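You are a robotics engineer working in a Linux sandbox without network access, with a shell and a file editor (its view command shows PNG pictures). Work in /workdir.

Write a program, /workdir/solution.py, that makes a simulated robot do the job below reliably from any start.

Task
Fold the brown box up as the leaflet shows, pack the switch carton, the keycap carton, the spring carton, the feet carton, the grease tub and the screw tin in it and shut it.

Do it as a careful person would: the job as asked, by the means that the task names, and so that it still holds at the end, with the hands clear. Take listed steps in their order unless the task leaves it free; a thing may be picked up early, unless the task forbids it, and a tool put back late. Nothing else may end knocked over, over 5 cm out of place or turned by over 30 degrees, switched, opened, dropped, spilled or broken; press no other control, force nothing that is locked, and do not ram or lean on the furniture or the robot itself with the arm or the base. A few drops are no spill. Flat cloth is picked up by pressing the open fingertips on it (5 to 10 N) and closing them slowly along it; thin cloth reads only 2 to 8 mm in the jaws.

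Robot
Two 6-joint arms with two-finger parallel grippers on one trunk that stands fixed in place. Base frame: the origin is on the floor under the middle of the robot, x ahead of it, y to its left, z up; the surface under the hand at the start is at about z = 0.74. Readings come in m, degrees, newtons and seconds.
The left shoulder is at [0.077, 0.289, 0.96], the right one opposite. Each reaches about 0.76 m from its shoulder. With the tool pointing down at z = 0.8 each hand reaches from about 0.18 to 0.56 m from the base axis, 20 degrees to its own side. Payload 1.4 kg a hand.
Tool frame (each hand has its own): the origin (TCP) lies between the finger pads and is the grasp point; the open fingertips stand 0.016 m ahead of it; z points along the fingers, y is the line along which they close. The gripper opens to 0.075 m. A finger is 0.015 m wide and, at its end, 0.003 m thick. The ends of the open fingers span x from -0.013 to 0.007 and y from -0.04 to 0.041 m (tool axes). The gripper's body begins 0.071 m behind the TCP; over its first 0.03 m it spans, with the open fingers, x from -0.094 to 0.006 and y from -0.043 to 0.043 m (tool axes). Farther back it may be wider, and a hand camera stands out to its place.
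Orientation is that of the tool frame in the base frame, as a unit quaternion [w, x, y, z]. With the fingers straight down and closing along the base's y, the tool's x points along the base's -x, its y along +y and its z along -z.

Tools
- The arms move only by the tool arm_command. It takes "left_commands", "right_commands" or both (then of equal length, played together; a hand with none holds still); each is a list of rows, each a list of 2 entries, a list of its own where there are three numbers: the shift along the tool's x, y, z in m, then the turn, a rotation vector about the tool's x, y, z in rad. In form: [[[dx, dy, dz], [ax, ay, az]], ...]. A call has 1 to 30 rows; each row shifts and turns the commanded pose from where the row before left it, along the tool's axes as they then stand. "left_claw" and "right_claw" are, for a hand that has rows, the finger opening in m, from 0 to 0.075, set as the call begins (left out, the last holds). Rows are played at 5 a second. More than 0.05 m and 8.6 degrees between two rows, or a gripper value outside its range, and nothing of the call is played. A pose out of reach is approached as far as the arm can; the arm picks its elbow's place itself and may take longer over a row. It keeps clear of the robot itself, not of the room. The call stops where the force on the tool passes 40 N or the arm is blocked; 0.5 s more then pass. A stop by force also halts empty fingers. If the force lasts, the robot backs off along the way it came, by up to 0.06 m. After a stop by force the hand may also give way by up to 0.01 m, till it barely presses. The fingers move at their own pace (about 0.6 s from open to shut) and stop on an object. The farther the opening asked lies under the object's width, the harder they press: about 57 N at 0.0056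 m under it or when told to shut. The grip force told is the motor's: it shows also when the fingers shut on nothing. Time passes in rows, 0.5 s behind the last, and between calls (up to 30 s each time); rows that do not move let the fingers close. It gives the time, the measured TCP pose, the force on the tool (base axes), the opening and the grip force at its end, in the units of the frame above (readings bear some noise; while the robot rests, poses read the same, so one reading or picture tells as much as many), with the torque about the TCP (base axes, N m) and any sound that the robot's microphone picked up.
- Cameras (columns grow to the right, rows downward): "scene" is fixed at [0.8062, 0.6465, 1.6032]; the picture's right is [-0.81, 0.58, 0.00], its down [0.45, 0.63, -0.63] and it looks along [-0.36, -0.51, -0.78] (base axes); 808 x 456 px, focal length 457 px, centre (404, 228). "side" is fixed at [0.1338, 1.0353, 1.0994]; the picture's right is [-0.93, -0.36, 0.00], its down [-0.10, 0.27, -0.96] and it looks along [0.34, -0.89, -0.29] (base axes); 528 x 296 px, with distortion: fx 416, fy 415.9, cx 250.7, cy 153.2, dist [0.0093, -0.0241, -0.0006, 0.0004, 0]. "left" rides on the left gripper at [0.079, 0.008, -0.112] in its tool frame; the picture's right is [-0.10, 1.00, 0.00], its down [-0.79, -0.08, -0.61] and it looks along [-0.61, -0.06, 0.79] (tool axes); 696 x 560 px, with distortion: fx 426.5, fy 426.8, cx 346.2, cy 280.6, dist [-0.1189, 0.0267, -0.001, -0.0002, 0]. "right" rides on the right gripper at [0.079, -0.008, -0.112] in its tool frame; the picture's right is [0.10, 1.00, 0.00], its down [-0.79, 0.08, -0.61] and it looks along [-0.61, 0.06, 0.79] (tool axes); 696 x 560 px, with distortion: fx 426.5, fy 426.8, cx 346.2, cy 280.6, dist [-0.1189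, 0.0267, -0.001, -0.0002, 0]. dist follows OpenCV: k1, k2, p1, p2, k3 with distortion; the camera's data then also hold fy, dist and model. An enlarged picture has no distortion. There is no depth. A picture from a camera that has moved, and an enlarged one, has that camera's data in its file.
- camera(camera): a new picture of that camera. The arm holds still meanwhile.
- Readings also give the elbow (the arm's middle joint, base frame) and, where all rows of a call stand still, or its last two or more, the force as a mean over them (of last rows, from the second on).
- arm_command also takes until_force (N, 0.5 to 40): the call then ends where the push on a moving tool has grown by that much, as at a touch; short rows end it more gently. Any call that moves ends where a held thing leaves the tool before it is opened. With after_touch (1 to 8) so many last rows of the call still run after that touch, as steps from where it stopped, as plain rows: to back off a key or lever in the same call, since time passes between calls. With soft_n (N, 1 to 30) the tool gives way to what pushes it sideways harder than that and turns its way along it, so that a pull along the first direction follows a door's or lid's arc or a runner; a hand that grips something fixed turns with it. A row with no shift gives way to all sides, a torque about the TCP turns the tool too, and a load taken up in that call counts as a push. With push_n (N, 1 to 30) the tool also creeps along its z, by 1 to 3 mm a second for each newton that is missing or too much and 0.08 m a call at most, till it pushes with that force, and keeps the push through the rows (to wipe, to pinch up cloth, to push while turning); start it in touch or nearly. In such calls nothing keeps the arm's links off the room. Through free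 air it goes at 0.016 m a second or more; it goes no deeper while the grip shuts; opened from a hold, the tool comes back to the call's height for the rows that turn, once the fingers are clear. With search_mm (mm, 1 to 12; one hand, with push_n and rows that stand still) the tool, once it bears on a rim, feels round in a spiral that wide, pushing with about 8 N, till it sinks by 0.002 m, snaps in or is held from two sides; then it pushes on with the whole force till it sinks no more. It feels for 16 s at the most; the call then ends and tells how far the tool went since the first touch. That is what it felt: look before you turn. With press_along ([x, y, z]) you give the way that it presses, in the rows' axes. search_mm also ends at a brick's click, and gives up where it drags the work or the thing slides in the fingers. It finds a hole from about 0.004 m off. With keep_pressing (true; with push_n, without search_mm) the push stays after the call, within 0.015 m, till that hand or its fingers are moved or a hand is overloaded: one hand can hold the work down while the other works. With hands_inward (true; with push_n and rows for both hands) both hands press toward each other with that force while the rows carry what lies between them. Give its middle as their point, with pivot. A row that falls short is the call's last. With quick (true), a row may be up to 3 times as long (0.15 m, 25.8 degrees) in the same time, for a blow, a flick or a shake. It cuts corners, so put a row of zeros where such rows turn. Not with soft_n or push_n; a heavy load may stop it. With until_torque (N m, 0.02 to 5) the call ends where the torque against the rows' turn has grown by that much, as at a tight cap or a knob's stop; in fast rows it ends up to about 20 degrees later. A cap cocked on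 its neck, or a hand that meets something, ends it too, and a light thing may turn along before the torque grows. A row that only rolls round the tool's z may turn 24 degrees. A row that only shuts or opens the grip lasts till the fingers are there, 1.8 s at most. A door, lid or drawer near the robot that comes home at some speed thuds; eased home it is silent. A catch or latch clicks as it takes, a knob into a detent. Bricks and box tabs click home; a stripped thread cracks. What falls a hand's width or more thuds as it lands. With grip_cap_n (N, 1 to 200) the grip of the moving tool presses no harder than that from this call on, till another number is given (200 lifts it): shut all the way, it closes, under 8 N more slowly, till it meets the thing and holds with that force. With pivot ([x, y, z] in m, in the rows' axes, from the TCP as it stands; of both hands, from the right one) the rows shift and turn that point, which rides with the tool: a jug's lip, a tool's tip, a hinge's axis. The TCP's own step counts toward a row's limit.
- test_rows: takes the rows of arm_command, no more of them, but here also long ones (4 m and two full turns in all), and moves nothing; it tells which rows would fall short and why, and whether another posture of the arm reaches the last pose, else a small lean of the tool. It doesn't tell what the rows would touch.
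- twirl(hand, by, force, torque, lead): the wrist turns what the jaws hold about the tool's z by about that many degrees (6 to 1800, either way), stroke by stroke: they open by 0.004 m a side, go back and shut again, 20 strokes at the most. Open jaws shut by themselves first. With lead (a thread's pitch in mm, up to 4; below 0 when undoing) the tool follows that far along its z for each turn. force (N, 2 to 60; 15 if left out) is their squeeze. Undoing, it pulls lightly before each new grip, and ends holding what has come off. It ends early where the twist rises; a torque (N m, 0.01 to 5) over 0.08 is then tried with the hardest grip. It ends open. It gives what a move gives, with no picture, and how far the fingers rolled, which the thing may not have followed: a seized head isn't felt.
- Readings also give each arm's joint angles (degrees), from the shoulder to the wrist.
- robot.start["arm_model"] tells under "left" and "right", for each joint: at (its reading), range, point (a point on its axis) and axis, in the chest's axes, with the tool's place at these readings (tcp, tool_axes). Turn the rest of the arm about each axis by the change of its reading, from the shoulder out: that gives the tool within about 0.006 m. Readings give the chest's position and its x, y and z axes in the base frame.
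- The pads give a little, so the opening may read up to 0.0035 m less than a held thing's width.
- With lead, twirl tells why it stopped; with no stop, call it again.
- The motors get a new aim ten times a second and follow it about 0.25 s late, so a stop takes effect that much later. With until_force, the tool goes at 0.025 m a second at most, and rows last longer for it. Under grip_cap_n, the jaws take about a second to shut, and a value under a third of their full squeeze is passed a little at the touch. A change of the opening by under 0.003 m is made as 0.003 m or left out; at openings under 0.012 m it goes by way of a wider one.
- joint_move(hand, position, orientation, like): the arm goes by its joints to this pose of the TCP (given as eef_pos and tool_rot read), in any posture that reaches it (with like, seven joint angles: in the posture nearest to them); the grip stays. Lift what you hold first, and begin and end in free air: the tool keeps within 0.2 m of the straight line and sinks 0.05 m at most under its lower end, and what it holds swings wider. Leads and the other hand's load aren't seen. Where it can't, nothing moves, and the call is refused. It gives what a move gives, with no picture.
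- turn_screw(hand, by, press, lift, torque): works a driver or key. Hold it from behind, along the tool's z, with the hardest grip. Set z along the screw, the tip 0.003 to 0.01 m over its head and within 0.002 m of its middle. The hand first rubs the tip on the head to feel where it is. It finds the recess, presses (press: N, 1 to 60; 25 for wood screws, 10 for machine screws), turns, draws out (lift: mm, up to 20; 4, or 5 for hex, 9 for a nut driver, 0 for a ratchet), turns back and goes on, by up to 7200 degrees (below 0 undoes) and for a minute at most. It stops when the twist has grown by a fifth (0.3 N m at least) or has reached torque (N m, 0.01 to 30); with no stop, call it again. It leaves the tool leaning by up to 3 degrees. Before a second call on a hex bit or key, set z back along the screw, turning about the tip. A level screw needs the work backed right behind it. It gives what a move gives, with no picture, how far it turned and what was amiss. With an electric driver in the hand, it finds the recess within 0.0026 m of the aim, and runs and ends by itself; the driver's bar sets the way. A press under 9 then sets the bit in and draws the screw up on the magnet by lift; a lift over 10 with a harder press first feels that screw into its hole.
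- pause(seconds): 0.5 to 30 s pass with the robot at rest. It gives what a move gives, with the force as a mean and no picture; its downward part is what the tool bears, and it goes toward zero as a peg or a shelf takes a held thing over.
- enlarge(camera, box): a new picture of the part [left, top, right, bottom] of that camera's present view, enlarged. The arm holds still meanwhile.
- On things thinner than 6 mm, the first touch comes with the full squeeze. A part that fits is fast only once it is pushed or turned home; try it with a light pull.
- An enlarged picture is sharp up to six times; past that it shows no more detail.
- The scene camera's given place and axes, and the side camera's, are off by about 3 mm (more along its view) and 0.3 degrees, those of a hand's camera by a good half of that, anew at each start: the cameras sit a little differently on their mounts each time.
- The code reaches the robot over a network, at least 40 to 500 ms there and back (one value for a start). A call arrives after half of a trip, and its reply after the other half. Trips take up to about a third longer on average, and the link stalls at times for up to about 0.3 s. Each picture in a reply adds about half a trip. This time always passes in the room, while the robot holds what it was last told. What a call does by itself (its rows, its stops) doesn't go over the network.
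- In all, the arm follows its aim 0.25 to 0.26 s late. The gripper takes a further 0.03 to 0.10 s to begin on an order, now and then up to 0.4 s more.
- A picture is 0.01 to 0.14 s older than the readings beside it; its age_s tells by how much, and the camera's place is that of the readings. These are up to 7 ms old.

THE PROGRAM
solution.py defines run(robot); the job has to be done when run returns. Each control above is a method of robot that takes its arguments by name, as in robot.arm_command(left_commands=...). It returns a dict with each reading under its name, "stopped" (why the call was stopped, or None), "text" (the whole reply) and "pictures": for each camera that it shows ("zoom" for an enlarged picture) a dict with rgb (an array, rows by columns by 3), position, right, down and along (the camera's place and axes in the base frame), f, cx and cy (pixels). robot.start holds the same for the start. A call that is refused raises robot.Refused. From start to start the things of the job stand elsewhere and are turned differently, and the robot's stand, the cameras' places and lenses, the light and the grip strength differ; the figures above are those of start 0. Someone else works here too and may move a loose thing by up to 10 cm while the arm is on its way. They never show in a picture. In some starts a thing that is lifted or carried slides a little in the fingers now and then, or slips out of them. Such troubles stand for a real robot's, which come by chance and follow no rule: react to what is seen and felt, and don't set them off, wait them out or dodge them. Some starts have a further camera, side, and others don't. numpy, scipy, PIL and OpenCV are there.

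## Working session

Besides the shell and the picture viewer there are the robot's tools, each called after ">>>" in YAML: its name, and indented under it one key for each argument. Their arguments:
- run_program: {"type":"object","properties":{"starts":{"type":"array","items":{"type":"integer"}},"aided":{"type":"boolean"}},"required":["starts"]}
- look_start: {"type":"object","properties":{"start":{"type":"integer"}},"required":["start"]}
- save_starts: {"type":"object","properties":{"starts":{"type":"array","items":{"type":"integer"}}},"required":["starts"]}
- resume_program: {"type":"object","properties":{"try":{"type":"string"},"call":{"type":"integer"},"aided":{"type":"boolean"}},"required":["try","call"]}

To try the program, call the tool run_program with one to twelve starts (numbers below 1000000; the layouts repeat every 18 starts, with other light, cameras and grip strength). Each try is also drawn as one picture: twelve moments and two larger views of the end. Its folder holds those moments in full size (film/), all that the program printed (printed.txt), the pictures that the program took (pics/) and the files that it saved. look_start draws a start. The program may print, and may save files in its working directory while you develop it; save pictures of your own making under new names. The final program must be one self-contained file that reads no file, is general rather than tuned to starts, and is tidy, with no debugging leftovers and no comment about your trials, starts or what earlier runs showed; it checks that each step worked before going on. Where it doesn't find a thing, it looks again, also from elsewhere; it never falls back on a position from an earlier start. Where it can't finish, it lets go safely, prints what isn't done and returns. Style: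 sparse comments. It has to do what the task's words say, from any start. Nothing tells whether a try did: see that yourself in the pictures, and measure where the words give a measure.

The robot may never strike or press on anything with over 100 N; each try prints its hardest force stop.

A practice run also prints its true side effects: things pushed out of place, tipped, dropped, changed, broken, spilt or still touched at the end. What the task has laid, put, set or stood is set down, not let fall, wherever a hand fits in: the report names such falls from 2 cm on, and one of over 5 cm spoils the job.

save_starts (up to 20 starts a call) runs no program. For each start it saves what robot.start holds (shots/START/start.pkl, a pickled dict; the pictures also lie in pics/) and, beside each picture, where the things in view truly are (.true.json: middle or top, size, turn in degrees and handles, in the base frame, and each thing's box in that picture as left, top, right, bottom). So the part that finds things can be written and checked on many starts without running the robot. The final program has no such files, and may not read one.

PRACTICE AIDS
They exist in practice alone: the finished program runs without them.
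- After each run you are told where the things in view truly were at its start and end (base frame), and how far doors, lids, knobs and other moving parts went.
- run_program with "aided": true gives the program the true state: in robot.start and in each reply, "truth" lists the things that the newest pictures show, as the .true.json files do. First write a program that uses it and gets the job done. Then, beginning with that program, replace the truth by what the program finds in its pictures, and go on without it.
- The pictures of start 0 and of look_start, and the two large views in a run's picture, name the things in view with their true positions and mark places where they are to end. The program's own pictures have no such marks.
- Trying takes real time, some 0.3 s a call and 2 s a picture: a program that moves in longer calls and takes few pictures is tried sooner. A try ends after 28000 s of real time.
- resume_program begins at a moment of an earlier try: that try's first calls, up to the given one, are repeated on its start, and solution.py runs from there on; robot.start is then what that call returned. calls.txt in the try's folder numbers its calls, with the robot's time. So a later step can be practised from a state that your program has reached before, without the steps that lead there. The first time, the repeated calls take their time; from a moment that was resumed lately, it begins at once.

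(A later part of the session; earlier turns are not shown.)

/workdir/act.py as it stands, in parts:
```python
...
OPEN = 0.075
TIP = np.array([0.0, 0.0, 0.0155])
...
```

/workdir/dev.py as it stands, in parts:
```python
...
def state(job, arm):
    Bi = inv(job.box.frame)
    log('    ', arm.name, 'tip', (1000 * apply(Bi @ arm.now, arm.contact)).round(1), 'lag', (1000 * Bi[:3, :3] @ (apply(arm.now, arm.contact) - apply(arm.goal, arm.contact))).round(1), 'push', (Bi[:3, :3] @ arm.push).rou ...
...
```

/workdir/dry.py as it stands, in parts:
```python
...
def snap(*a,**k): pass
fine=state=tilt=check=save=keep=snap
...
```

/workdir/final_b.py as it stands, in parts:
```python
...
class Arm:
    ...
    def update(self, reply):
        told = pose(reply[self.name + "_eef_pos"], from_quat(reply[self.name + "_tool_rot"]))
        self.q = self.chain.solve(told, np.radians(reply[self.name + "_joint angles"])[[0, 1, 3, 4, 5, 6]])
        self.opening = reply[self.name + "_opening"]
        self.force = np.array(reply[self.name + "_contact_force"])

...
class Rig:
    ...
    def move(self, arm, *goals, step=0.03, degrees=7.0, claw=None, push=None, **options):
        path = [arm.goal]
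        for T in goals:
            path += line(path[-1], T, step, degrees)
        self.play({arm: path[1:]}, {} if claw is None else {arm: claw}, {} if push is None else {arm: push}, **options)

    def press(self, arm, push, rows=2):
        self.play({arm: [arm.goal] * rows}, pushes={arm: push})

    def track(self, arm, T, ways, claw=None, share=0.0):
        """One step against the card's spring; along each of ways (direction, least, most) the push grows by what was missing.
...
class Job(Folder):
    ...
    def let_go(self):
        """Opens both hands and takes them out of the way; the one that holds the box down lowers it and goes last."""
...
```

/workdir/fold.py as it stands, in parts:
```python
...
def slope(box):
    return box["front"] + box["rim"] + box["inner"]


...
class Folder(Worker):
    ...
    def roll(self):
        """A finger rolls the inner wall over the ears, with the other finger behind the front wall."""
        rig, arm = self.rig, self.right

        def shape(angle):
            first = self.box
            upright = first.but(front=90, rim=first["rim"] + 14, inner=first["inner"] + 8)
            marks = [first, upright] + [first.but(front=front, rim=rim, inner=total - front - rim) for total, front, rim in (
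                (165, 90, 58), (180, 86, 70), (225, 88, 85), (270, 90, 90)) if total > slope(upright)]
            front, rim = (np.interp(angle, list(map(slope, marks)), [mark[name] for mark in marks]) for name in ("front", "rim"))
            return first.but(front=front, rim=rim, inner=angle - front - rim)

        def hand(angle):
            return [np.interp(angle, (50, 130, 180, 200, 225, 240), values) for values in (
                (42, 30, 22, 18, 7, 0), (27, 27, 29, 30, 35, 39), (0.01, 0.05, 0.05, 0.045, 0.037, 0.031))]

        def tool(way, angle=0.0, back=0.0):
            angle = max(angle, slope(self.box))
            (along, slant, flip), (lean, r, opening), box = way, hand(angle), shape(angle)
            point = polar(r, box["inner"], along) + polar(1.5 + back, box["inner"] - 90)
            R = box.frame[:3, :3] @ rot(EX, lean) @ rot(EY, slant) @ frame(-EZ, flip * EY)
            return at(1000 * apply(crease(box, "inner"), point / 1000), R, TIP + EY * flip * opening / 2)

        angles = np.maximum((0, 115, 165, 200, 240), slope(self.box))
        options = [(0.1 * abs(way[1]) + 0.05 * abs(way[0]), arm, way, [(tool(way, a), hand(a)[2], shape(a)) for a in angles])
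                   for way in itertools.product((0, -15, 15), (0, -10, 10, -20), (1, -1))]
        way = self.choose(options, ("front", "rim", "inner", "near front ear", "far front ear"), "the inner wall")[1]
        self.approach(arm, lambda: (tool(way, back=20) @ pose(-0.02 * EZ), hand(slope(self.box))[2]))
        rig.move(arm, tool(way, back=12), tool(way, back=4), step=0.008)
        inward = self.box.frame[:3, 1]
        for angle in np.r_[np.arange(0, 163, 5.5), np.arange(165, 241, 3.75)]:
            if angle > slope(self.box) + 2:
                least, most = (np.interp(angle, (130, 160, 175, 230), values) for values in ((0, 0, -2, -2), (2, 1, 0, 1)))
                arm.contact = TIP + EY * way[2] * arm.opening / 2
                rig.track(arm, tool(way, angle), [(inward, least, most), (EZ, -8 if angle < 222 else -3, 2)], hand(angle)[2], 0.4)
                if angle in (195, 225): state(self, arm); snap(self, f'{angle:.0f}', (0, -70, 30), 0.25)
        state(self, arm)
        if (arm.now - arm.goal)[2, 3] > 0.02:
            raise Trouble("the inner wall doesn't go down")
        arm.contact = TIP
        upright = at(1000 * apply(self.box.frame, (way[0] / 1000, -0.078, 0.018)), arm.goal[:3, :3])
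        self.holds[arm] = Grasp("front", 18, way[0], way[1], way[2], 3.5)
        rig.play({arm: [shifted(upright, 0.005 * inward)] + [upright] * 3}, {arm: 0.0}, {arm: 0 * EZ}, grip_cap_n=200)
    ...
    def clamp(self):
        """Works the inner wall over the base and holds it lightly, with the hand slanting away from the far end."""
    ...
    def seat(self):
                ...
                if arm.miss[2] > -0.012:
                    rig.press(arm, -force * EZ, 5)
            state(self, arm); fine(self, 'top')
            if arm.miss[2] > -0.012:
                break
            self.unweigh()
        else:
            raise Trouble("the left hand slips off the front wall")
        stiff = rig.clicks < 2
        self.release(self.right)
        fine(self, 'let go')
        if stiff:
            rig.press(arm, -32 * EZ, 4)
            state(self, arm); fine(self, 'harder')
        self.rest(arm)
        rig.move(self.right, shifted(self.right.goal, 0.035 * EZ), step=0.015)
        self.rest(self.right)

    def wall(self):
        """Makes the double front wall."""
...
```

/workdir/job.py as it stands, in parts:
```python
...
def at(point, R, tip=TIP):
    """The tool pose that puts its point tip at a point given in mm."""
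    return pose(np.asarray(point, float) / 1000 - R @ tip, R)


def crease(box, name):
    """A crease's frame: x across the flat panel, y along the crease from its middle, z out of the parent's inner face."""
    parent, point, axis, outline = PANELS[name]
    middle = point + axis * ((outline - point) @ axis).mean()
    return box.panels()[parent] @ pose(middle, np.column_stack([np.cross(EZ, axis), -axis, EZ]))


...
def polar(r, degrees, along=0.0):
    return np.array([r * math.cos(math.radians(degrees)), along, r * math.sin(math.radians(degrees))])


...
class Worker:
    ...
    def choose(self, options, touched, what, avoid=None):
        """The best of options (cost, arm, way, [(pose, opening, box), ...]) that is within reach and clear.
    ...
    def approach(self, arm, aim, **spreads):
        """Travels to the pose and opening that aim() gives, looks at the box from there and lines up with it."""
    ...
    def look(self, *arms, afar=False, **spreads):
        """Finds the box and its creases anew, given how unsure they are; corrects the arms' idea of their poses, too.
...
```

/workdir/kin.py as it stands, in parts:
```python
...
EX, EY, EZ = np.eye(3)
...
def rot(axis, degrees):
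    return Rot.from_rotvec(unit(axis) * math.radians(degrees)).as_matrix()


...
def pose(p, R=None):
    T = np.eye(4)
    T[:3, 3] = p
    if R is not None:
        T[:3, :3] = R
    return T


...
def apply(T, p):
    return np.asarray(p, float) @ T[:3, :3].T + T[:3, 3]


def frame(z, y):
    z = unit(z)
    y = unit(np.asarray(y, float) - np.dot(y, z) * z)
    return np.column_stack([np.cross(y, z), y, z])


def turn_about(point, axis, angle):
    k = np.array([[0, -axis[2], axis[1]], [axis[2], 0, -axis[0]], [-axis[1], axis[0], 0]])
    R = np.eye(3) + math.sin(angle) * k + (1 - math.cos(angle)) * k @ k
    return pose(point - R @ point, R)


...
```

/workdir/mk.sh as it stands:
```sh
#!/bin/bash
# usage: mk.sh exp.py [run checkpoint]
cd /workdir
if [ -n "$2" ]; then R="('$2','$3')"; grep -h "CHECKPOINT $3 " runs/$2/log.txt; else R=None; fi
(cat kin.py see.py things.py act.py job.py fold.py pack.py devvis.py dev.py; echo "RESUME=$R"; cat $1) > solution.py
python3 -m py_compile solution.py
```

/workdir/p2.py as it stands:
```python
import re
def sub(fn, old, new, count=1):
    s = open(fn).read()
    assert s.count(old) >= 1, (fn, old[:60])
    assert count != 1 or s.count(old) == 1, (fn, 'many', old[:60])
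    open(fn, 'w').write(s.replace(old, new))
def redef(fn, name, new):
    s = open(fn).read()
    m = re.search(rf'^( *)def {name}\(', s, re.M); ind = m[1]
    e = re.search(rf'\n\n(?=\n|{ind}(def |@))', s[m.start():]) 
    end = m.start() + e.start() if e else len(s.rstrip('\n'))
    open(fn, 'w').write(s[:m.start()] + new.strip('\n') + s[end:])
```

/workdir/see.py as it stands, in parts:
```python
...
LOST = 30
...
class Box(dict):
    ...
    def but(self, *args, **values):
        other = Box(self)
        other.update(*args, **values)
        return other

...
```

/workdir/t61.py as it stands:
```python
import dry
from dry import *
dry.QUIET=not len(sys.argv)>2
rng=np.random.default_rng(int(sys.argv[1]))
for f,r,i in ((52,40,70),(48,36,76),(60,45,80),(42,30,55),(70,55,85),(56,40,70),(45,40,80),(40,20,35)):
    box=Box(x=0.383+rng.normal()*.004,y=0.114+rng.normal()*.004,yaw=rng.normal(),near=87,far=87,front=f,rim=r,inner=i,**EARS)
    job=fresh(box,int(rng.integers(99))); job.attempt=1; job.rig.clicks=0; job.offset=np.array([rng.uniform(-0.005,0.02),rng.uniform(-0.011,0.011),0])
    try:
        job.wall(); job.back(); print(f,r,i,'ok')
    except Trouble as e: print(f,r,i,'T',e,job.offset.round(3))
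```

```bash
cd /workdir; cut -c1-170 runs/109_start325/log.txt | grep -v "^choose a place" | head -90; ls runs/109_start325 | grep sheet
```

```text
choose the front wall right (-40, -11) -38.5 of 9
     right tip [ -2.4 -62.6  22.7] lag [ 9.6 15.4 10.7] push [ 0.  0. -2.] F [0.1 0.5 4.1] open 8.6 grip 54.8
     right tip [-10.5 -76.8  11.5] lag [ 1.5  1.2 -0.5] push [ 0.  0. -2.] F [ 0.7  1.8 -0.6] open 8.4 grip 54.3
[0] in | 
look 424 0.68/321  x=0.378 yaw=1.71
TROUBLE forced
look 442 0.62/406 0.62/316 0.60/284 [-0.4  2.1  1.3] near=89 front=54.2 rim=29.4 inner=84.5
[1] sprung | 
choose the near panel left ((33, -42, 20, -1), np.float64 -7.0 of 8
look 446 0.61/223 0.43/157 [ 0.8  0.5 -0.5] near=87.2
     left tip [-104.3   44.9   33.1] lag [-2.3  2.9  0.1] push [0. 0. 0.] F [0.  0.4 0.5] open 2.0 grip 54.7
     left tip [-101.5   42.7   35.1] lag [0.4 0.7 2.1] push [ 0.1 -0.1  1.5] F [-1.1 -1.  -0.3] open 2.0 grip 54.6
look 460 0.65/210  
choose the inner wall right (0, -10, 1) -6.5 of 8
look 463 0.68/210 0.60/99 [1.1 0.8 2.7] 
     right tip [  1.6 -66.9  54.1] lag [ 1.6 -0.6  3.1] push [ 0.   0.2 -1. ] F [-2.1 -2.4  3.3] open 47.1 grip 0.1
[2] 195 | 
     right tip [  1.9 -51.   50.7] lag [ 1.9 -1.1 20.5] push [ 0.   0.9 -3. ] F [-3.6 -5.5 10.9] open 38.5 grip 2.8
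[3] 225 | 
     right tip [  2.3 -46.2  48.9] lag [ 2.3  6.4 28.3] push [-0.   0.3 -3. ] F [ 0.3 -1.2 10.8] open 34.5 grip 22.0
TROUBLE making the front wall the inner wall doesn't go down
[4] trouble | 
     left tip [-100.4   47.3   32.3] lag [-1.4  2.4 -0.7] push [  0.   -0.1 -10. ] F [ 3.3 -2.   7.1] open 2.4 grip 54.6
     right tip [  2.3 -46.2  48.9] lag [ 2.3  6.4 28.3] push [-0.   0.3 -3. ] F [ 0.3 -1.2 10.8] open 34.5 grip 22.0
look 503 0.72/422 0.59/324 0.62/291 [-0.6  1.7  0.9] near=87.9 front=53.4 rim=28.4 inner=81.4
choose the near panel left ((33, -42, 20, -1), np.float64 -6.7 of 8
look 506 0.65/223 0.52/162 [0.4 0.4 0.5] near=86
     left tip [-105.2   45.8   33.6] lag [-3.2  3.8  0.6] push [0. 0. 0.] F [-1.4  0.2 -0.3] open 2.0 grip 55.2
choose the inner wall right (0, -10, 1) -6.5 of 8
look 515 0.68/215 0.59/97 [2.1 1.1 2.3] 
     right tip [  2.1 -65.4  53.7] lag [ 2.1 -0.4  2.5] push [ 0.   0.3 -0.8] F [-3.8 -2.8  2.1] open 47.3 grip 0.1
[5] 195 | 
     right tip [  2.1 -48.9  49.6] lag [ 2.1  0.6 19.3] push [-0.   0.7 -3. ] F [-0.7 -4.  10.3] open 37.8 grip 9.7
[6] 225 | 
     right tip [  2.4 -46.3  46.7] lag [ 2.4  6.3 26.2] push [-0.  -0.2 -3. ] F [-0.3 -2.3 15.1] open 35.6 grip 19.5
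TROUBLE making the front wall the inner wall doesn't go down
[7] trouble | 
     left tip [-100.9   47.3   32.8] lag [-3.   4.4 -0.2] push [  0.    0.1 -10. ] F [ 3.5 -0.4  7.3] open 2.4 grip 54.6
     right tip [  2.4 -46.3  46.7] lag [ 2.4  6.3 26.2] push [-0.  -0.2 -3. ] F [-0.3 -2.3 15.1] open 35.6 grip 19.5
look 557 0.71/421 0.56/322 0.61/292 [-0.4  1.7  0.7] near=87.6 front=53.2 rim=27.6 inner=81.7
choose the near panel left ((33, -42, 20, -1), np.float64 -6.6 of 8
look 560 0.68/218 0.56/161 [ 0.7  0.3 -0.1] near=86.7
     left tip [-103.6   44.1   32.8] lag [-2.2  2.1 -0.2] push [0. 0. 0.] F [-1.1 -0.3  0.7] open 2.0 grip 54.6
choose the inner wall right (0, -10, 1) -6.5 of 8
look 569 0.71/215 0.63/98 [1.4 0.6 2.5] 
     right tip [  2.2 -65.   53.4] lag [ 2.2 -0.4  2. ] push [ 0.   0.3 -0.8] F [-2.2 -2.8  2.3] open 47.3 grip 0.1
[8] 195 | 
     right tip [  2.5 -49.1  47.8] lag [ 2.5  0.3 17.6] push [ 0.   0.6 -3. ] F [-0.4 -3.2  9.6] open 38.5 grip 10.5
[9] 225 | 
     right tip [  3.1 -46.7  44.9] lag [ 3.1  5.8 24.4] push [ 0.  -0.2 -3. ] F [-2.  -4.  10.5] open 35.0 grip 22.1
TROUBLE making the front wall the inner wall doesn't go down
[10] trouble | 
     left tip [-100.7   46.6   32.4] lag [-2.5  3.7 -0.6] push [ -0.    0.1 -10. ] F [ 1.1 -1.7  8. ] open 2.2 grip 54.8
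     right tip [  3.1 -46.7  44.9] lag [ 3.1  5.8 24.4] push [ 0.  -0.2 -3. ] F [-2.  -4.  10.5] open 35.0 grip 22.1
look 612 0.65/422 0.56/279 0.65/290 [-0.6  1.4  0.9] near=87.5 front=52.5 rim=28.9 inner=75.7
choose the near panel left ((33, 0, 0, -1), np.float64(3. -6.6 of 130
look 615 0.64/311 0.58/102 [ 1.5  1.9 -0.7] near=88.1
     left tip [-102.6    2.    33.9] lag [-2.   2.   0.9] push [0. 0. 0.] F [-0.9  0.8  0. ] open 2.2 grip 55.2
     left tip [-100.3    1.    35.9] lag [0.2 1.  2.3] push [ 0.4 -0.6  1.5] F [-2.  -0.2 -0.3] open 2.2 grip 54.4
look 631 0.65/300 0.58/108 [ 1.8  0.9 -0.4] near=88.1
choose the near panel left ((33, -42, 20, -1), np.float64 -6.8 of 8
look 637 0.63/223 0.59/144 [ 1.1  0.1 -0.6] near=87.2
     left tip [-105.2   45.8   33.1] lag [-3.7  3.8  0.1] push [0. 0. 0.] F [-1.7  0.8  0.2] open 2.0 grip 55.0
choose the inner wall right (0, -10, 1) -6.5 of 8
look 647 0.70/201 0.64/100 [1.4 0.9 3.3] 
     right tip [  2.8 -61.2  54.2] lag [2.8 0.1 2.5] push [-0.   0.4 -1. ] F [-0.6 -2.   2.1] open 46.6 grip 0.0
[11] 195 | 
     right tip [  3.5 -48.1  45.6] lag [ 3.5  1.2 15.3] push [-0.   0.7 -3. ] F [-1.6 -4.5  7.6] open 38.5 grip 10.4
[12] 225 | 
     right tip [  3.6 -51.5  27.1] lag [3.6 1.5 6.6] push [ 0.  -0.2 -3. ] F [0.6 0.6 1.8] open 31.0 grip 0.5
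     right tip [  5.2 -77.8  25.9] lag [5.2 0.2 7.9] push [0. 0. 0.] F [2.3 1.3 0.8] open 8.1 grip 54.4
CHECKPOINT rolled call 679
choose the front wall right (-40, -11) -38.5 of 9
     right tip [ -3.  -63.3  22.4] lag [ 9.  14.7 10.4] push [ 0.  0. -2.] F [0.4 1.1 2.4] open 8.6 grip 54.2
     right tip [ -9.7 -77.9  10.6] lag [ 2.3  0.1 -1.4] push [ 0.  0. -2.] F [ 1.1  2.7 -0.2] open 8.4 grip 53.0
[13] in | 
look 686 0.64/305  x=0.366 yaw=0.933
choose the top of the front wall left (86, 0, -180, 150) -3.0 of 304
look 690 0.63/322 0.70/63 [-0.5  1.8 -0.1] 
     left tip [ 82.5 -73.3  53.7] lag [-3.5  2.7 -2.3] push [  0.   0. -22.] F [ 0.3  0.7 22.3] open 0.0 grip 41.7
[14] top | 
[15] let go | 
     left tip [ 80.1 -72.   47.6] lag [-5.9  4.  -8.4] push [  0.   0. -32.] F [-0.4  0.9 31.4] open 0.0 grip 41.5
[16] harder | 
TROUBLE making the front wall the tabs haven't clicked into their slots
[17] trouble | 
     left tip [-285.1  377.7  134.8] lag [ 14.1 -21.4 -68.2] push [0. 0. 0.] F [0.5 2.2 0. ] open 0.0 grip 41.9
     right tip [ -66.9 -354.4  187.3] lag [ 4.7  0.3 -5.7] push [0. 0. 0.] F [2.1 0.5 1.3] open 33.0 grip 0.0
look 730 0.68/347 0.58/329 0.71/292 [-0.2  1.1  1.2] near=83.7 front=53.7 rim=30.9 inner=82.3
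choose the near panel left ((33, 0, 0, -1), np.float64(7. -5.7 of 130
sheet0.png
sheet1.png
```

View /workdir/runs/109_start325/sheet0.png

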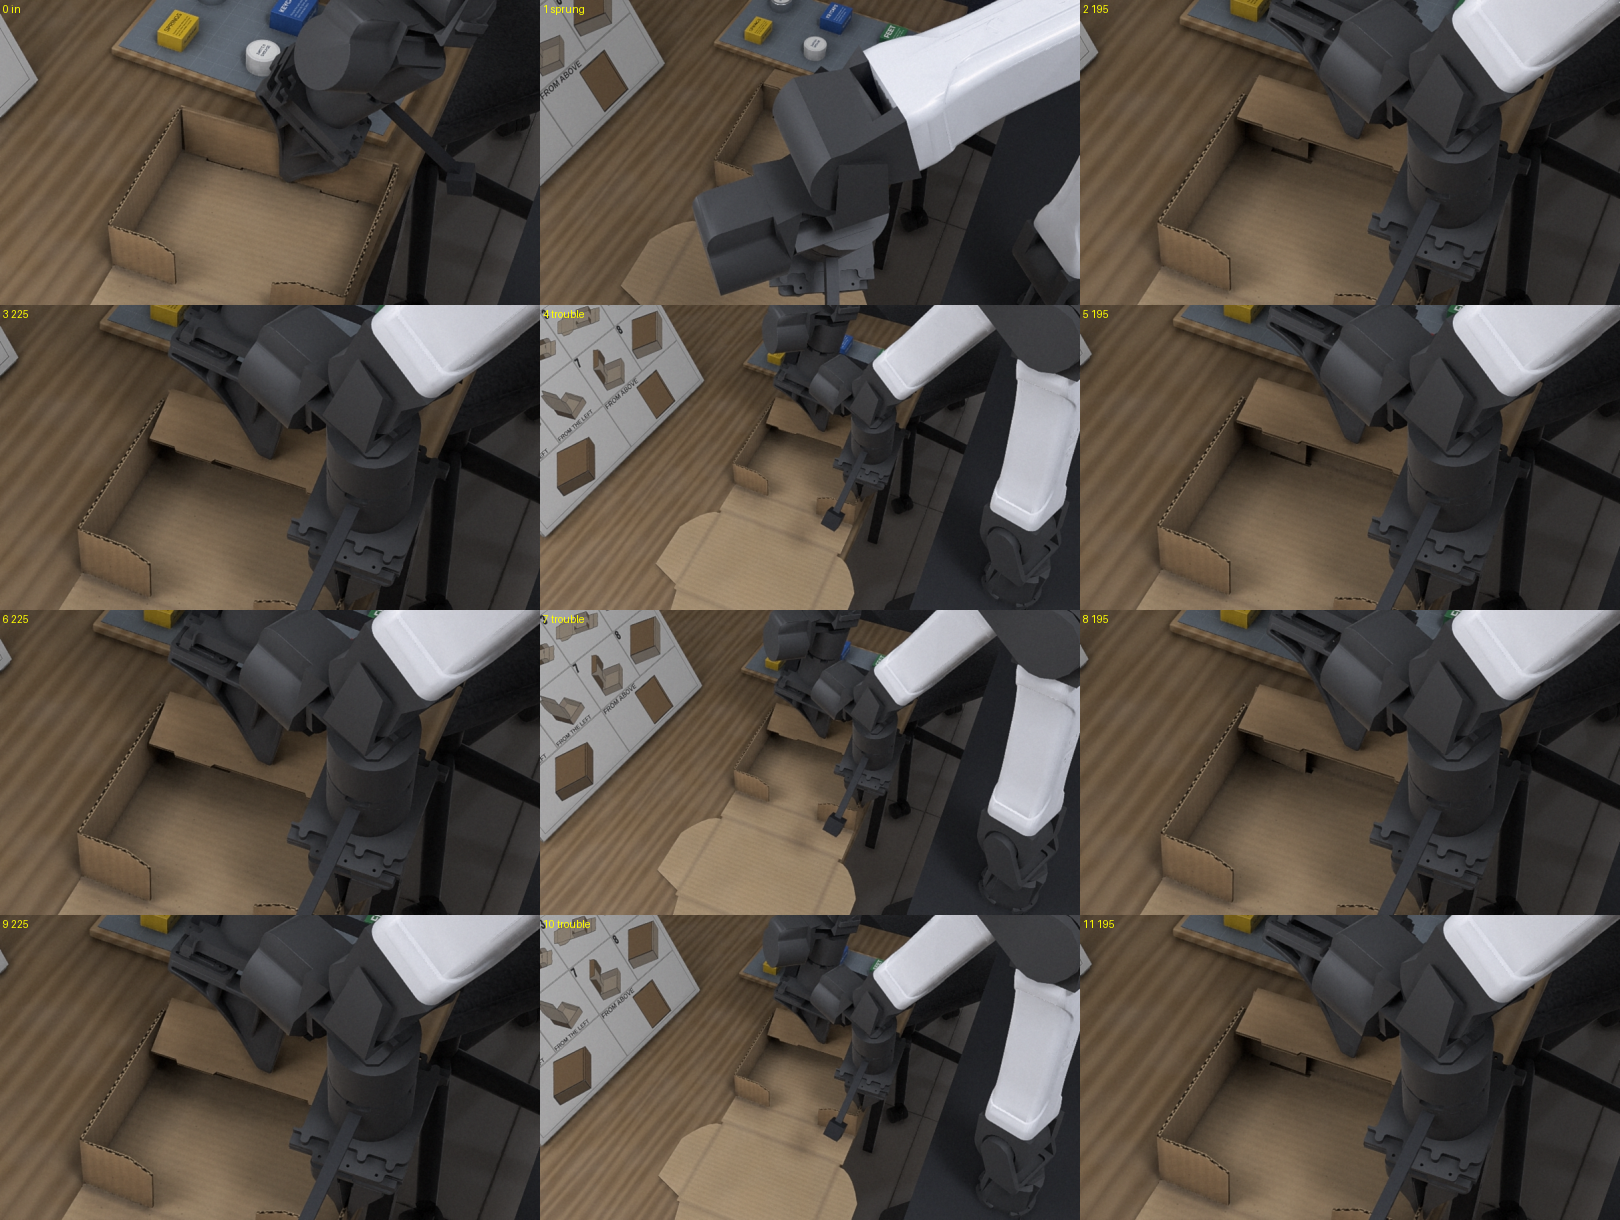

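View /workdir/runs/109_start325/sheet1.png

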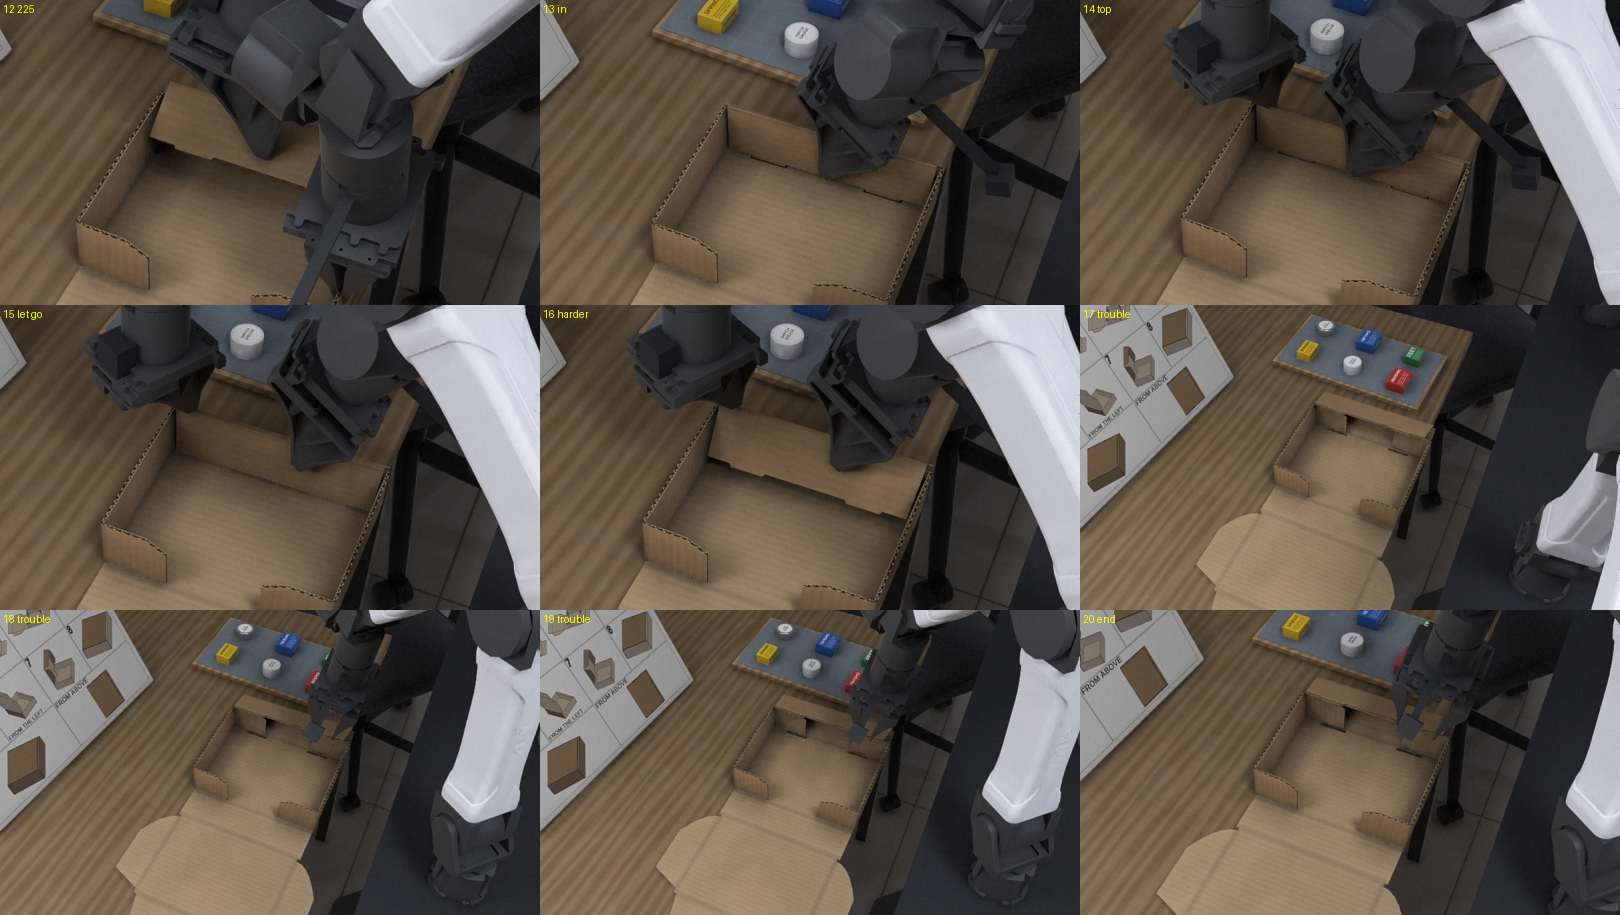

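```bash
cd /workdir; cut -c1-170 runs/109_start325/log.txt | grep -v "^choose a place" | tail -22; for d in runs/10[067]_*; do echo "$d $(grep -h -B1 '\] top' $d/log.txt | grep -o 'tip \[[^]]*\]' | head -1) $(grep -h -A1 '\] in \|\] top' $d/log.txt | grep -o 'f [0-9.]* r .*clicks [0-9]' | sed 's/grip [0-9.]*//' | tr '\n' '|')"; done | cut -c6-190 | tail -19; grep -n "STRICT" dev*.py | head -3; sed -n 155,199p fold.py
```

```text
[15] let go | 
     left tip [ 80.1 -72.   47.6] lag [-5.9  4.  -8.4] push [  0.   0. -32.] F [-0.4  0.9 31.4] open 0.0 grip 41.5
[16] harder | 
TROUBLE making the front wall the tabs haven't clicked into their slots
[17] trouble | 
     left tip [-285.1  377.7  134.8] lag [ 14.1 -21.4 -68.2] push [0. 0. 0.] F [0.5 2.2 0. ] open 0.0 grip 41.9
     right tip [ -66.9 -354.4  187.3] lag [ 4.7  0.3 -5.7] push [0. 0. 0.] F [2.1 0.5 1.3] open 33.0 grip 0.0
look 730 0.68/347 0.58/329 0.71/292 [-0.2  1.1  1.2] near=83.7 front=53.7 rim=30.9 inner=82.3
choose the near panel left ((33, 0, 0, -1), np.float64(7. -5.7 of 130
look 733 0.58/364 0.66/159 [-1.3  0.8  0.3] near=85.4
TROUBLE making the front wall the left hand doesn't get over the near panel
[18] trouble | 
     left tip [-67.8 -40.1  92.2] lag [ 37.6 -40.1  59. ] push [0. 0. 0.] F [-0.1  0.4  0.1] open 27.1 grip 0.1
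     right tip [ -55.7 -349.6  241.8] lag [ 3.5 -0.6 -6.3] push [0. 0. 0.] F [0.2 0.5 0.4] open 53.0 grip 0.1
look 749 0.64/348 0.63/332 0.59/263 [-0.4  1.8  1.2] near=88.1 front=52.7 rim=28.8 inner=85.8
choose the near panel left ((33, 0, 0, -1), np.float64(2. -6.8 of 130
look 752 0.64/368 0.51/161 [ 0.4 -0.1 -1. ] near=87.6
TROUBLE making the front wall the left hand doesn't get over the near panel
[19] trouble | 
     left tip [-64.8 -38.6  90.5] lag [ 38.6 -38.6  57.5] push [0. 0. 0.] F [-0.8 -1.   0.5] open 25.1 grip 0.1
     right tip [ -55.1 -352.1  191.1] lag [ 5.2  0.3 -5.5] push [0. 0. 0.] F [0.4 0.  0.4] open 73.0 grip 0.1
[20] end | 
100_start68 tip [ 84.1 -74.2  53.1] f 90.1 r 67.0 i 113.0  tab y -75.05 z 1.72 open 8.4  clicks 0|f 89.6 r 81.0 i 99.4  tab y -74.96 z 0.14 open 9.1  clicks 2|
100_start69 tip [ 84.3 -74.9  52.2] f 90.2 r 65.3 i 114.5  tab y -74.95 z 1.90 open 8.4  clicks 0|f 89.6 r 81.1 i 99.3  tab y -74.96 z 0.13 open 9.4  clicks 2|
100_start72 tip [ 73.4 -72.6  51.1] f 89.7 r 78.9 i 101.5  tab y -75.01 z 0.38 open 8.5  clicks 2|f 89.6 r 82.1 i 98.3  tab y -74.94 z 0.01 open 9.2  clicks 2|
106_start312 tip [ 85.1 -74.5  52.4] f 90.1 r 68.4 i 111.7  tab y -75.08 z 1.57 open 8.6  clicks 0|f 89.6 r 80.6 i 99.8  tab y -74.97 z 0.19 open 9.4  clicks 2|
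106_start313 tip [ 83.  -72.8  49.5] f 90.0 r 69.5 i 110.6  tab y -75.04 z 1.45 open 8.4  clicks 0|f 89.6 r 81.1 i 99.3  tab y -74.96 z 0.13 open 9.2  clicks 2|
106_start314 tip [ 71.9 -72.7  52.1] f 89.7 r 79.2 i 101.3  tab y -75.10 z 0.35 open 8.5  clicks 2|f 89.6 r 83.4 i 97.0  tab y -74.92 z -0.15 open 9.2  clicks 2|
106_start315 tip [ 74.6 -75.   54.1] f 90.0 r 69.9 i 110.2  tab y -75.02 z 1.41 open 8.4  clicks 0|f 89.6 r 81.0 i 99.4  tab y -74.96 z 0.14 open 9.3  clicks 2|
106_start316 tip [ 85.5 -74.1  51.6] f 90.1 r 68.0 i 112.0  tab y -75.01 z 1.61 open 8.5  clicks 0|f 89.6 r 80.4 i 100.0  tab y -74.98 z 0.21 open 9.2  clicks 2|
106_start317 tip [ 73.1 -73.7  52.9] f 90.2 r 66.4 i 113.6  tab y -75.08 z 1.78 open 8.3  clicks 0|f 89.6 r 81.0 i 99.4  tab y -74.96 z 0.14 open 9.2  clicks 2|
106_start318 tip [ 73.2 -73.8  52.8] f 90.2 r 66.1 i 113.9  tab y -75.09 z 1.81 open 8.1  clicks 0|f 89.6 r 83.4 i 97.0  tab y -74.92 z -0.15 open 9.2  clicks 2|
106_start319 tip [ 74.5 -73.3  52.8] f 89.7 r 79.2 i 101.3  tab y -75.10 z 0.35 open 8.5  clicks 2|f 89.6 r 83.1 i 97.4  tab y -75.02 z -0.11 open 9.2  clicks 2|
106_start320 tip [ 75.5 -73.4  53.5] f 89.9 r 72.5 i 107.8  tab y -75.11 z 1.12 open 8.5  clicks 0|f 89.6 r 80.6 i 99.8  tab y -74.97 z 0.19 open 9.2  clicks 2|
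106_start321 tip [ 85.  -74.5  51.7] f 90.1 r 66.4 i 113.6  tab y -75.08 z 1.79 open 8.4  clicks 0|f 89.6 r 80.8 i 99.6  tab y -74.97 z 0.17 open 9.2  clicks 2|
107_start322 tip [ 73.5 -73.6  51.4] f 90.1 r 67.3 i 112.8  tab y -75.13 z 1.69 open 8.3  clicks 0|f 89.6 r 80.9 i 99.5  tab y -74.97 z 0.15 open 9.2  clicks 2|
107_start323 tip [ 73.7 -72.4  51.1] f 90.1 r 67.8 i 112.3  tab y -75.11 z 1.63 open 8.3  clicks 0|f 89.6 r 82.7 i 97.7  tab y -74.93 z -0.06 open 9.2  clicks 2|
107_start324 tip [ 84.3 -74.9  50.4] f 89.9 r 71.8 i 108.4  tab y -75.04 z 1.20 open 8.4  clicks 0|f 89.6 r 83.3 i 97.2  tab y -75.02 z -0.14 open 9.2  clicks 2|
107_start325 tip [ 80.9 -73.1  53.1] f 90.3 r 64.4 i 115.5  tab y -75.08 z 1.99 open 8.4  clicks 0|f 89.8 r 74.3 i 105.9  tab y -74.95 z 0.92 open 9.0  clicks 0|
107_start326 tip [ 72.3 -73.3  52.8] f 90.2 r 65.8 i 114.1  tab y -75.01 z 1.85 open 8.4  clicks 0|f 89.6 r 81.3 i 99.1  tab y -74.96 z 0.11 open 9.3  clicks 2|
107_start327 tip [ 74.8 -74.7  54.6] f 90.1 r 68.0 i 112.1  tab y -75.10 z 1.61 open 8.3  clicks 0|f 89.6 r 81.0 i 99.4  tab y -74.96 z 0.14 open 9.4  clicks 2|
dev.py:107:Job.first, Job.last, STRICT = 0, 99, False
    def grips(self, arm):
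        return arm.opening > 0.001 and self.rig.reply[arm.name + "_grasp_force"] > 0.8

    def pinch(self, grasps, plans, aheads=(0,), arms=None, spots=None, avoid=None, also=()):
        """Takes a panel by its faces, so that one of the plans (cost, states of the box) can follow.

        grasps holds (cost, grasp); the hand may come at a low panel steeper, by one of aheads (degrees).
        With spots, the other hand first holds the box down at one of them."""
        rig, name = self.rig, grasps[0][1].name

        def onset(grasp, ahead, back):
            turned, sine = self.box.but({name: self.box[name] + ahead}), math.sin(math.radians(ahead))
            opening = 0.024 + 0.0004 * ahead + 0.003 * grasp.inset
            if abs(grasp.slant) > 50:
                return shifted(grasp.tool(turned, back), -self.box.panels()[name][:3, 2] * grasp.r * sine / 1000), opening
            back = back * (1 + 0.08 * grasp.inset) - 0.6 * max(ahead - 31, 0)
            return grasp.tool(turned, back, 0.5 * (grasp.r + width(name)) * sine), opening

        options = [(cost + more + 0.25 * ahead, arm, (grasp, ahead, plan),
                    [onset(grasp, ahead, back) + (self.box,) for back in (40, 0)] + [(grasp.tool(box), CARD, box) for box in plan])
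                   for arm in arms or (self.left, self.right) for cost, grasp in grasps for more, plan in plans for ahead in aheads]
        if grasps[0][1].inset:
            also = ("rim", "inner", "near front ear", "far front ear")
        while True:
            arm, (grasp, ahead, plan) = self.choose(options, (name,) + also, f"the {name} panel", [] if spots else avoid)
            try:
                if spots:
                    poses = [onset(grasp, ahead, back)[0] for back in (40, 0)] + [grasp.tool(box, back) for box in plan for back in (0, 45)]
                    self.weigh(self.other(arm), spots, 9, arm.hull(poses) + arm.hull())
                break
            except NoWay:
                options = [option for option in options if (option[2][0].slant, option[2][0].flip) != (grasp.slant, grasp.flip)]
        arm.contact = TIP
        self.approach(arm, lambda: onset(grasp, ahead, 40), **self.doubt(name, 3))
        rig.move(arm, onset(grasp, ahead, 0)[0], step=0.012)
        if (inv(arm.goal) @ arm.now)[2, 3] < -0.014:
            raise Trouble(f"the {arm.name} hand doesn't get over the {name} panel")
        self.box = bent(self.box, name, ahead)
        shut = grasp.tool(self.box)
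        self.holds[arm] = grasp
        rig.play({arm: line(arm.goal, shut, 0.008) + [shut] * 3}, {arm: 0.0}, grip_cap_n=200)
        state(self, arm)
        self.check_holds()
        return arm, plan
```

```bash
cd /workdir; cat > e92.py <<'EOF'
from p2 import *
sub('fold.py','''        rig, arm = self.rig, self.right

        def shape(angle):''','''        rig, arm, sprung = self.rig, self.right, self.box["rim"] + self.box["inner"] > 80

        def shape(angle):''')
sub('fold.py','''(0.01, 0.05, 0.05, 0.045, 0.037, 0.031))]

        def tool(way, angle=0.0, back=0.0):
            angle = max(angle, slope(self.box))
            (along, slant, flip), (lean, r, opening), box = way, hand(angle), shape(angle)
            point = polar(r, box["inner"], along) + polar(1.5 + back, box["inner"] - 90)
            R = box.frame[:3, :3] @ rot(EX, lean) @ rot(EY, slant) @ frame(-EZ, flip * EY)
            return at(1000 * apply(crease(box, "inner"), point / 1000), R, TIP + EY * flip * opening / 2)

        angles = np.maximum((0, 115, 165, 200, 240), slope(self.box))
        options = [(0.1 * abs(way[1]) + 0.05 * abs(way[0]), arm, way, [(tool(way, a), hand(a)[2], shape(a)) for a in angles])
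                   for way in itertools.product((0, -15, 15), (0, -10, 10, -20), (1, -1))]
        way = self.choose(options, ("front", "rim", "inner", "near front ear", "far front ear"), "the inner wall")[1]
        self.approach(arm, lambda: (tool(way, back=20) @ pose(-0.02 * EZ), hand(slope(self.box))[2]))
        rig.move(arm, tool(way, back=12), tool(way, back=4), step=0.008)
        inward = self.box.frame[:3, 1]
''','''np.minimum((0.01, 0.05, 0.05, 0.045, 0.037, 0.031), 0.038 if sprung else OPEN))]

        def finger(way, box, name, lean, r, opening, back):
            along, slant, flip = way
            point = polar(r, box[name], along) + polar(1.5 + back, box[name] - 90)
            R = box.frame[:3, :3] @ rot(EX, lean) @ rot(EY, slant) @ frame(-EZ, flip * EY)
            return at(1000 * apply(crease(box, name), point / 1000), R, TIP + EY * flip * opening / (2 if name == "inner" else -2))

        def tool(way, angle=0.0, back=0.0):
            angle = max(angle, slope(self.box))
            return finger(way, shape(angle), "inner", *hand(angle), back)

        def behind(way, front=0.0, back=0.0, above=0.0):
            box = self.box.but(front=max(front, self.box["front"]))
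            lean, opening = (np.interp(box["front"], (50, 90), values) for values in ((38, 22), (0.06, 0.038)))
            opening += 0.0014 * back
            return finger(way, box, "front", lean, 41, opening, back) @ pose(-above * EZ), opening, box

        angles = np.maximum((220, 240) if sprung else (0, 115, 165, 200, 240), slope(self.box))
        options = [(0.1 * abs(way[1]) + 0.05 * abs(way[0]), arm, way,
                    [behind(way, back=8), behind(way, 90)] * sprung + [(tool(way, a), hand(a)[2], shape(a)) for a in angles])
                   for way in itertools.product((0, -15, 15), (0, -10, 10, -20), (1, -1))]
        way = self.choose(options, ("front", "rim", "inner", "near front ear", "far front ear"), "the inner wall")[1]
        inward = self.box.frame[:3, 1]
        if sprung:
            # An inner wall that is already bent catches on the ears unless the front wall is upright first.
            self.approach(arm, lambda: behind(way, back=8, above=0.04)[:2])
            rig.move(arm, behind(way, back=8)[0], step=0.008)
            for front in np.linspace(self.box["front"], 90, 9):
                T, opening, _ = behind(way, front)
                arm.contact = TIP - EY * way[2] * opening / 2
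                rig.track(arm, T, [(inward, 0, 5)], opening, 0.4)
            self.box.update(front=90, rim=60, inner=self.box["rim"] + self.box["inner"] - 60)
            state(self, arm); snap(self, 'upright', (0, -70, 30), 0.25)
        else:
            self.approach(arm, lambda: (tool(way, back=20) @ pose(-0.02 * EZ), hand(slope(self.box))[2]))
            rig.move(arm, tool(way, back=12), tool(way, back=4), step=0.008)
''')
sub('fold.py','[(inward, least, most), (EZ, -8 if angle < 222 else -3, 2)]','[(inward, least, most + sprung), (EZ, -8 if angle < 222 else -3, 2)]')
sub('fold.py','self.box["rim"] + self.box["inner"] > 80','bool(self.box["rim"] + self.box["inner"] > 80)')
sub('fold.py','''        stiff = rig.clicks < 2
''','''        stiff = rig.clicks < 2
        if stiff:
            rig.press(arm, -28 * EZ, 4)
            state(self, arm); fine(self, '28')
        for _ in range(2):
            if rig.clicks < 2:
                # Jaws that tilt draw the inner wall down.
                tilting = turn_about(apply(self.right.goal, TIP), self.box.frame[:3, 0], math.radians(-4))
                rig.move(self.right, tilting @ self.right.goal, degrees=1.5)
                state(self, self.right); fine(self, 'tilt')
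''')
EOF
python3 e92.py; grep -n "def turn_about" -A5 kin.py; export OMP_NUM_THREADS=1; sed -i 's/for f,r,i in (.*/for f,r,i in ((52,40,70),(54,29,84),(60,45,80),(45,40,80),(55,20,35))[int(sys.argv[1])-1::2]:/' t61.py; (timeout 100 python3 t61.py 1 > o1.txt 2>&1 & timeout 100 python3 t61.py 2 > o2.txt 2>&1; wait); cat o1.txt o2.txt
cat > x90.py <<'EOF'
def experiment(job):
    job.first=3; job.last=3; job.attempt=0
    job.clamp(); job.let_go()
    job.attempt=1
    job.look(afar=True,near=LOST,front=LOST,rim=4,inner=4)
    job.wall()
    fine(job,'end')
EOF
./mk.sh x90.py 107_start325 rolled
```

```text
63:def turn_about(point, axis, angle):
64-    k = np.array([[0, -axis[2], axis[1]], [axis[2], 0, -axis[0]], [-axis[1], axis[0], 0]])
65-    R = np.eye(3) + math.sin(angle) * k + (1 - math.cos(angle)) * k @ k
66-    return pose(point - R @ point, R)
67-
68-
52 40 70 ok
60 45 80 ok
55 20 35 ok
54 29 84 ok
45 40 80 ok
CHECKPOINT rolled call 417
```

>>> resume_program:
  try: "107_start325"
  call: 417
  aided: true

```text
start 325: the program ran to its end; ended at 1151 s after 134 calls; force stops 0; side effects: none; picture: runs/110_start325/film.png
truly, at the start (base frame, m): brown box middle [0.431, 0.214, 0.741], turned 27.0 degrees; switch carton middle [0.36, -0.086, 0.762], turned -93.0 degrees; brown box inside top [0.43, 0.215, 0.743], turned 27.0 degrees; keycap carton middle [0.452, -0.171, 0.763], turned -93.0 degrees; spring carton middle [0.55, -0.095, 0.761], turned -93.0 degrees; feet carton middle [0.357, -0.166, 0.761], turned -93.0 degrees; grease tub middle [0.455, -0.091, 0.762], turned -93.0 degrees; screw tin middle [0.547, -0.175, 0.761], turned -93.0 degrees; brown box left side middle [0.317, 0.156, 0.741], turned to 0.0 degrees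 (shut 90.0, open 0.0); brown box left front ear middle [0.365, 0.06, 0.741], turned to -0.0 degrees (shut 90.0, open 0.0); brown box left back ear middle [0.268, 0.252, 0.741], turned to 0.0 degrees (shut 90.0, open 0.0); brown box front wall middle [0.48, 0.117, 0.741], turned to -0.0 degrees (shut 90.0, open 0.0); brown box wall top middle [0.493, 0.091, 0.741], turned to -0.0 degrees (shut 90.0, open 0.0); brown box back wall middle [0.382, 0.31, 0.741], turned to -0.0 degrees (shut 90.0, open 0.0); brown box inner wall middle [0.507, 0.065, 0.741], turned to -0.0 degrees (shut 90.0, open 0.0); brown box left lid wing middle [0.229, 0.352, 0.741], turned to 0.0 degrees (shut 90.0, open 0.0)
truly, at the end (base frame, m): brown box middle [0.365, 0.135, 0.742], turned 0.0 degrees; switch carton middle [0.36, -0.086, 0.762], turned -93.0 degrees; brown box inside top [0.365, 0.136, 0.743], turned 0.0 degrees; keycap carton middle [0.452, -0.171, 0.763], turned -93.0 degrees; spring carton middle [0.55, -0.095, 0.761], turned -93.0 degrees; feet carton middle [0.357, -0.166, 0.761], turned -93.0 degrees; grease tub middle [0.455, -0.091, 0.762], turned -93.0 degrees; screw tin middle [0.547, -0.175, 0.761], turned -93.0 degrees; spare parts board middle [0.453, -0.131, 0.746], turned -93.0 degrees; brown box wall top middle [0.365, 0.056, 0.795], turned to 87.2 degrees (shut 90.0, open 0.0); brown box left front ear middle [0.293, 0.056, 0.768], turned to 89.6 degrees (shut 90.0, open 0.0); brown box front wall middle [0.365, 0.053, 0.768], turned to 89.5 degrees (shut 90.0, open 0.0); brown box inner wall middle [0.365, 0.06, 0.769], turned to 92.0 degrees (shut 90.0, open 0.0); brown box left lid wing middle [0.248, 0.349, 0.742], turned to 0.5 degrees (shut 90.0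, open 0.0); brown box right front ear middle [0.438, 0.056, 0.768], turned to 89.6 degrees (shut 90.0, open 0.0); brown box lid flap middle [0.365, 0.444, 0.742], turned to 0.7 degrees (shut 90.0, open 0.0)
truly, parts that move: brown box left side turns from 90 (shut) to 0 (open) degrees: 0 at the start, 0 to 91.3 on the way, 89.2 at the end; brown box left front ear turns from 90 (shut) to 0 (open) degrees: -0 at the start, -0 to 98.7 on the way, 89.6 at the end; brown box left back ear turns from 90 (shut) to 0 (open) degrees: 0 at the start, 0 to 88.8 on the way, 88.6 at the end; brown box front wall turns from 90 (shut) to 0 (open) degrees: -0 at the start, -0 to 90.6 on the way, 89.5 at the end; brown box wall top turns from 90 (shut) to 0 (open) degrees: -0 at the start, -3.7 to 88.5 on the way, 87.2 at the end; brown box back wall turns from 90 (shut) to 0 (open) degrees: -0 at the start, -0.6 to 4.1 on the way, -0.2 at the end; brown box inner wall turns from 90 (shut) to 0 (open) degrees: -0 at the start, -0 to 125.3 on the way, 92 at the end; brown box left lid wing turns from 90 (shut) to 0 (open) degrees: 0 at the start, 0 to 0.6 on the way, 0.5 at the end
```

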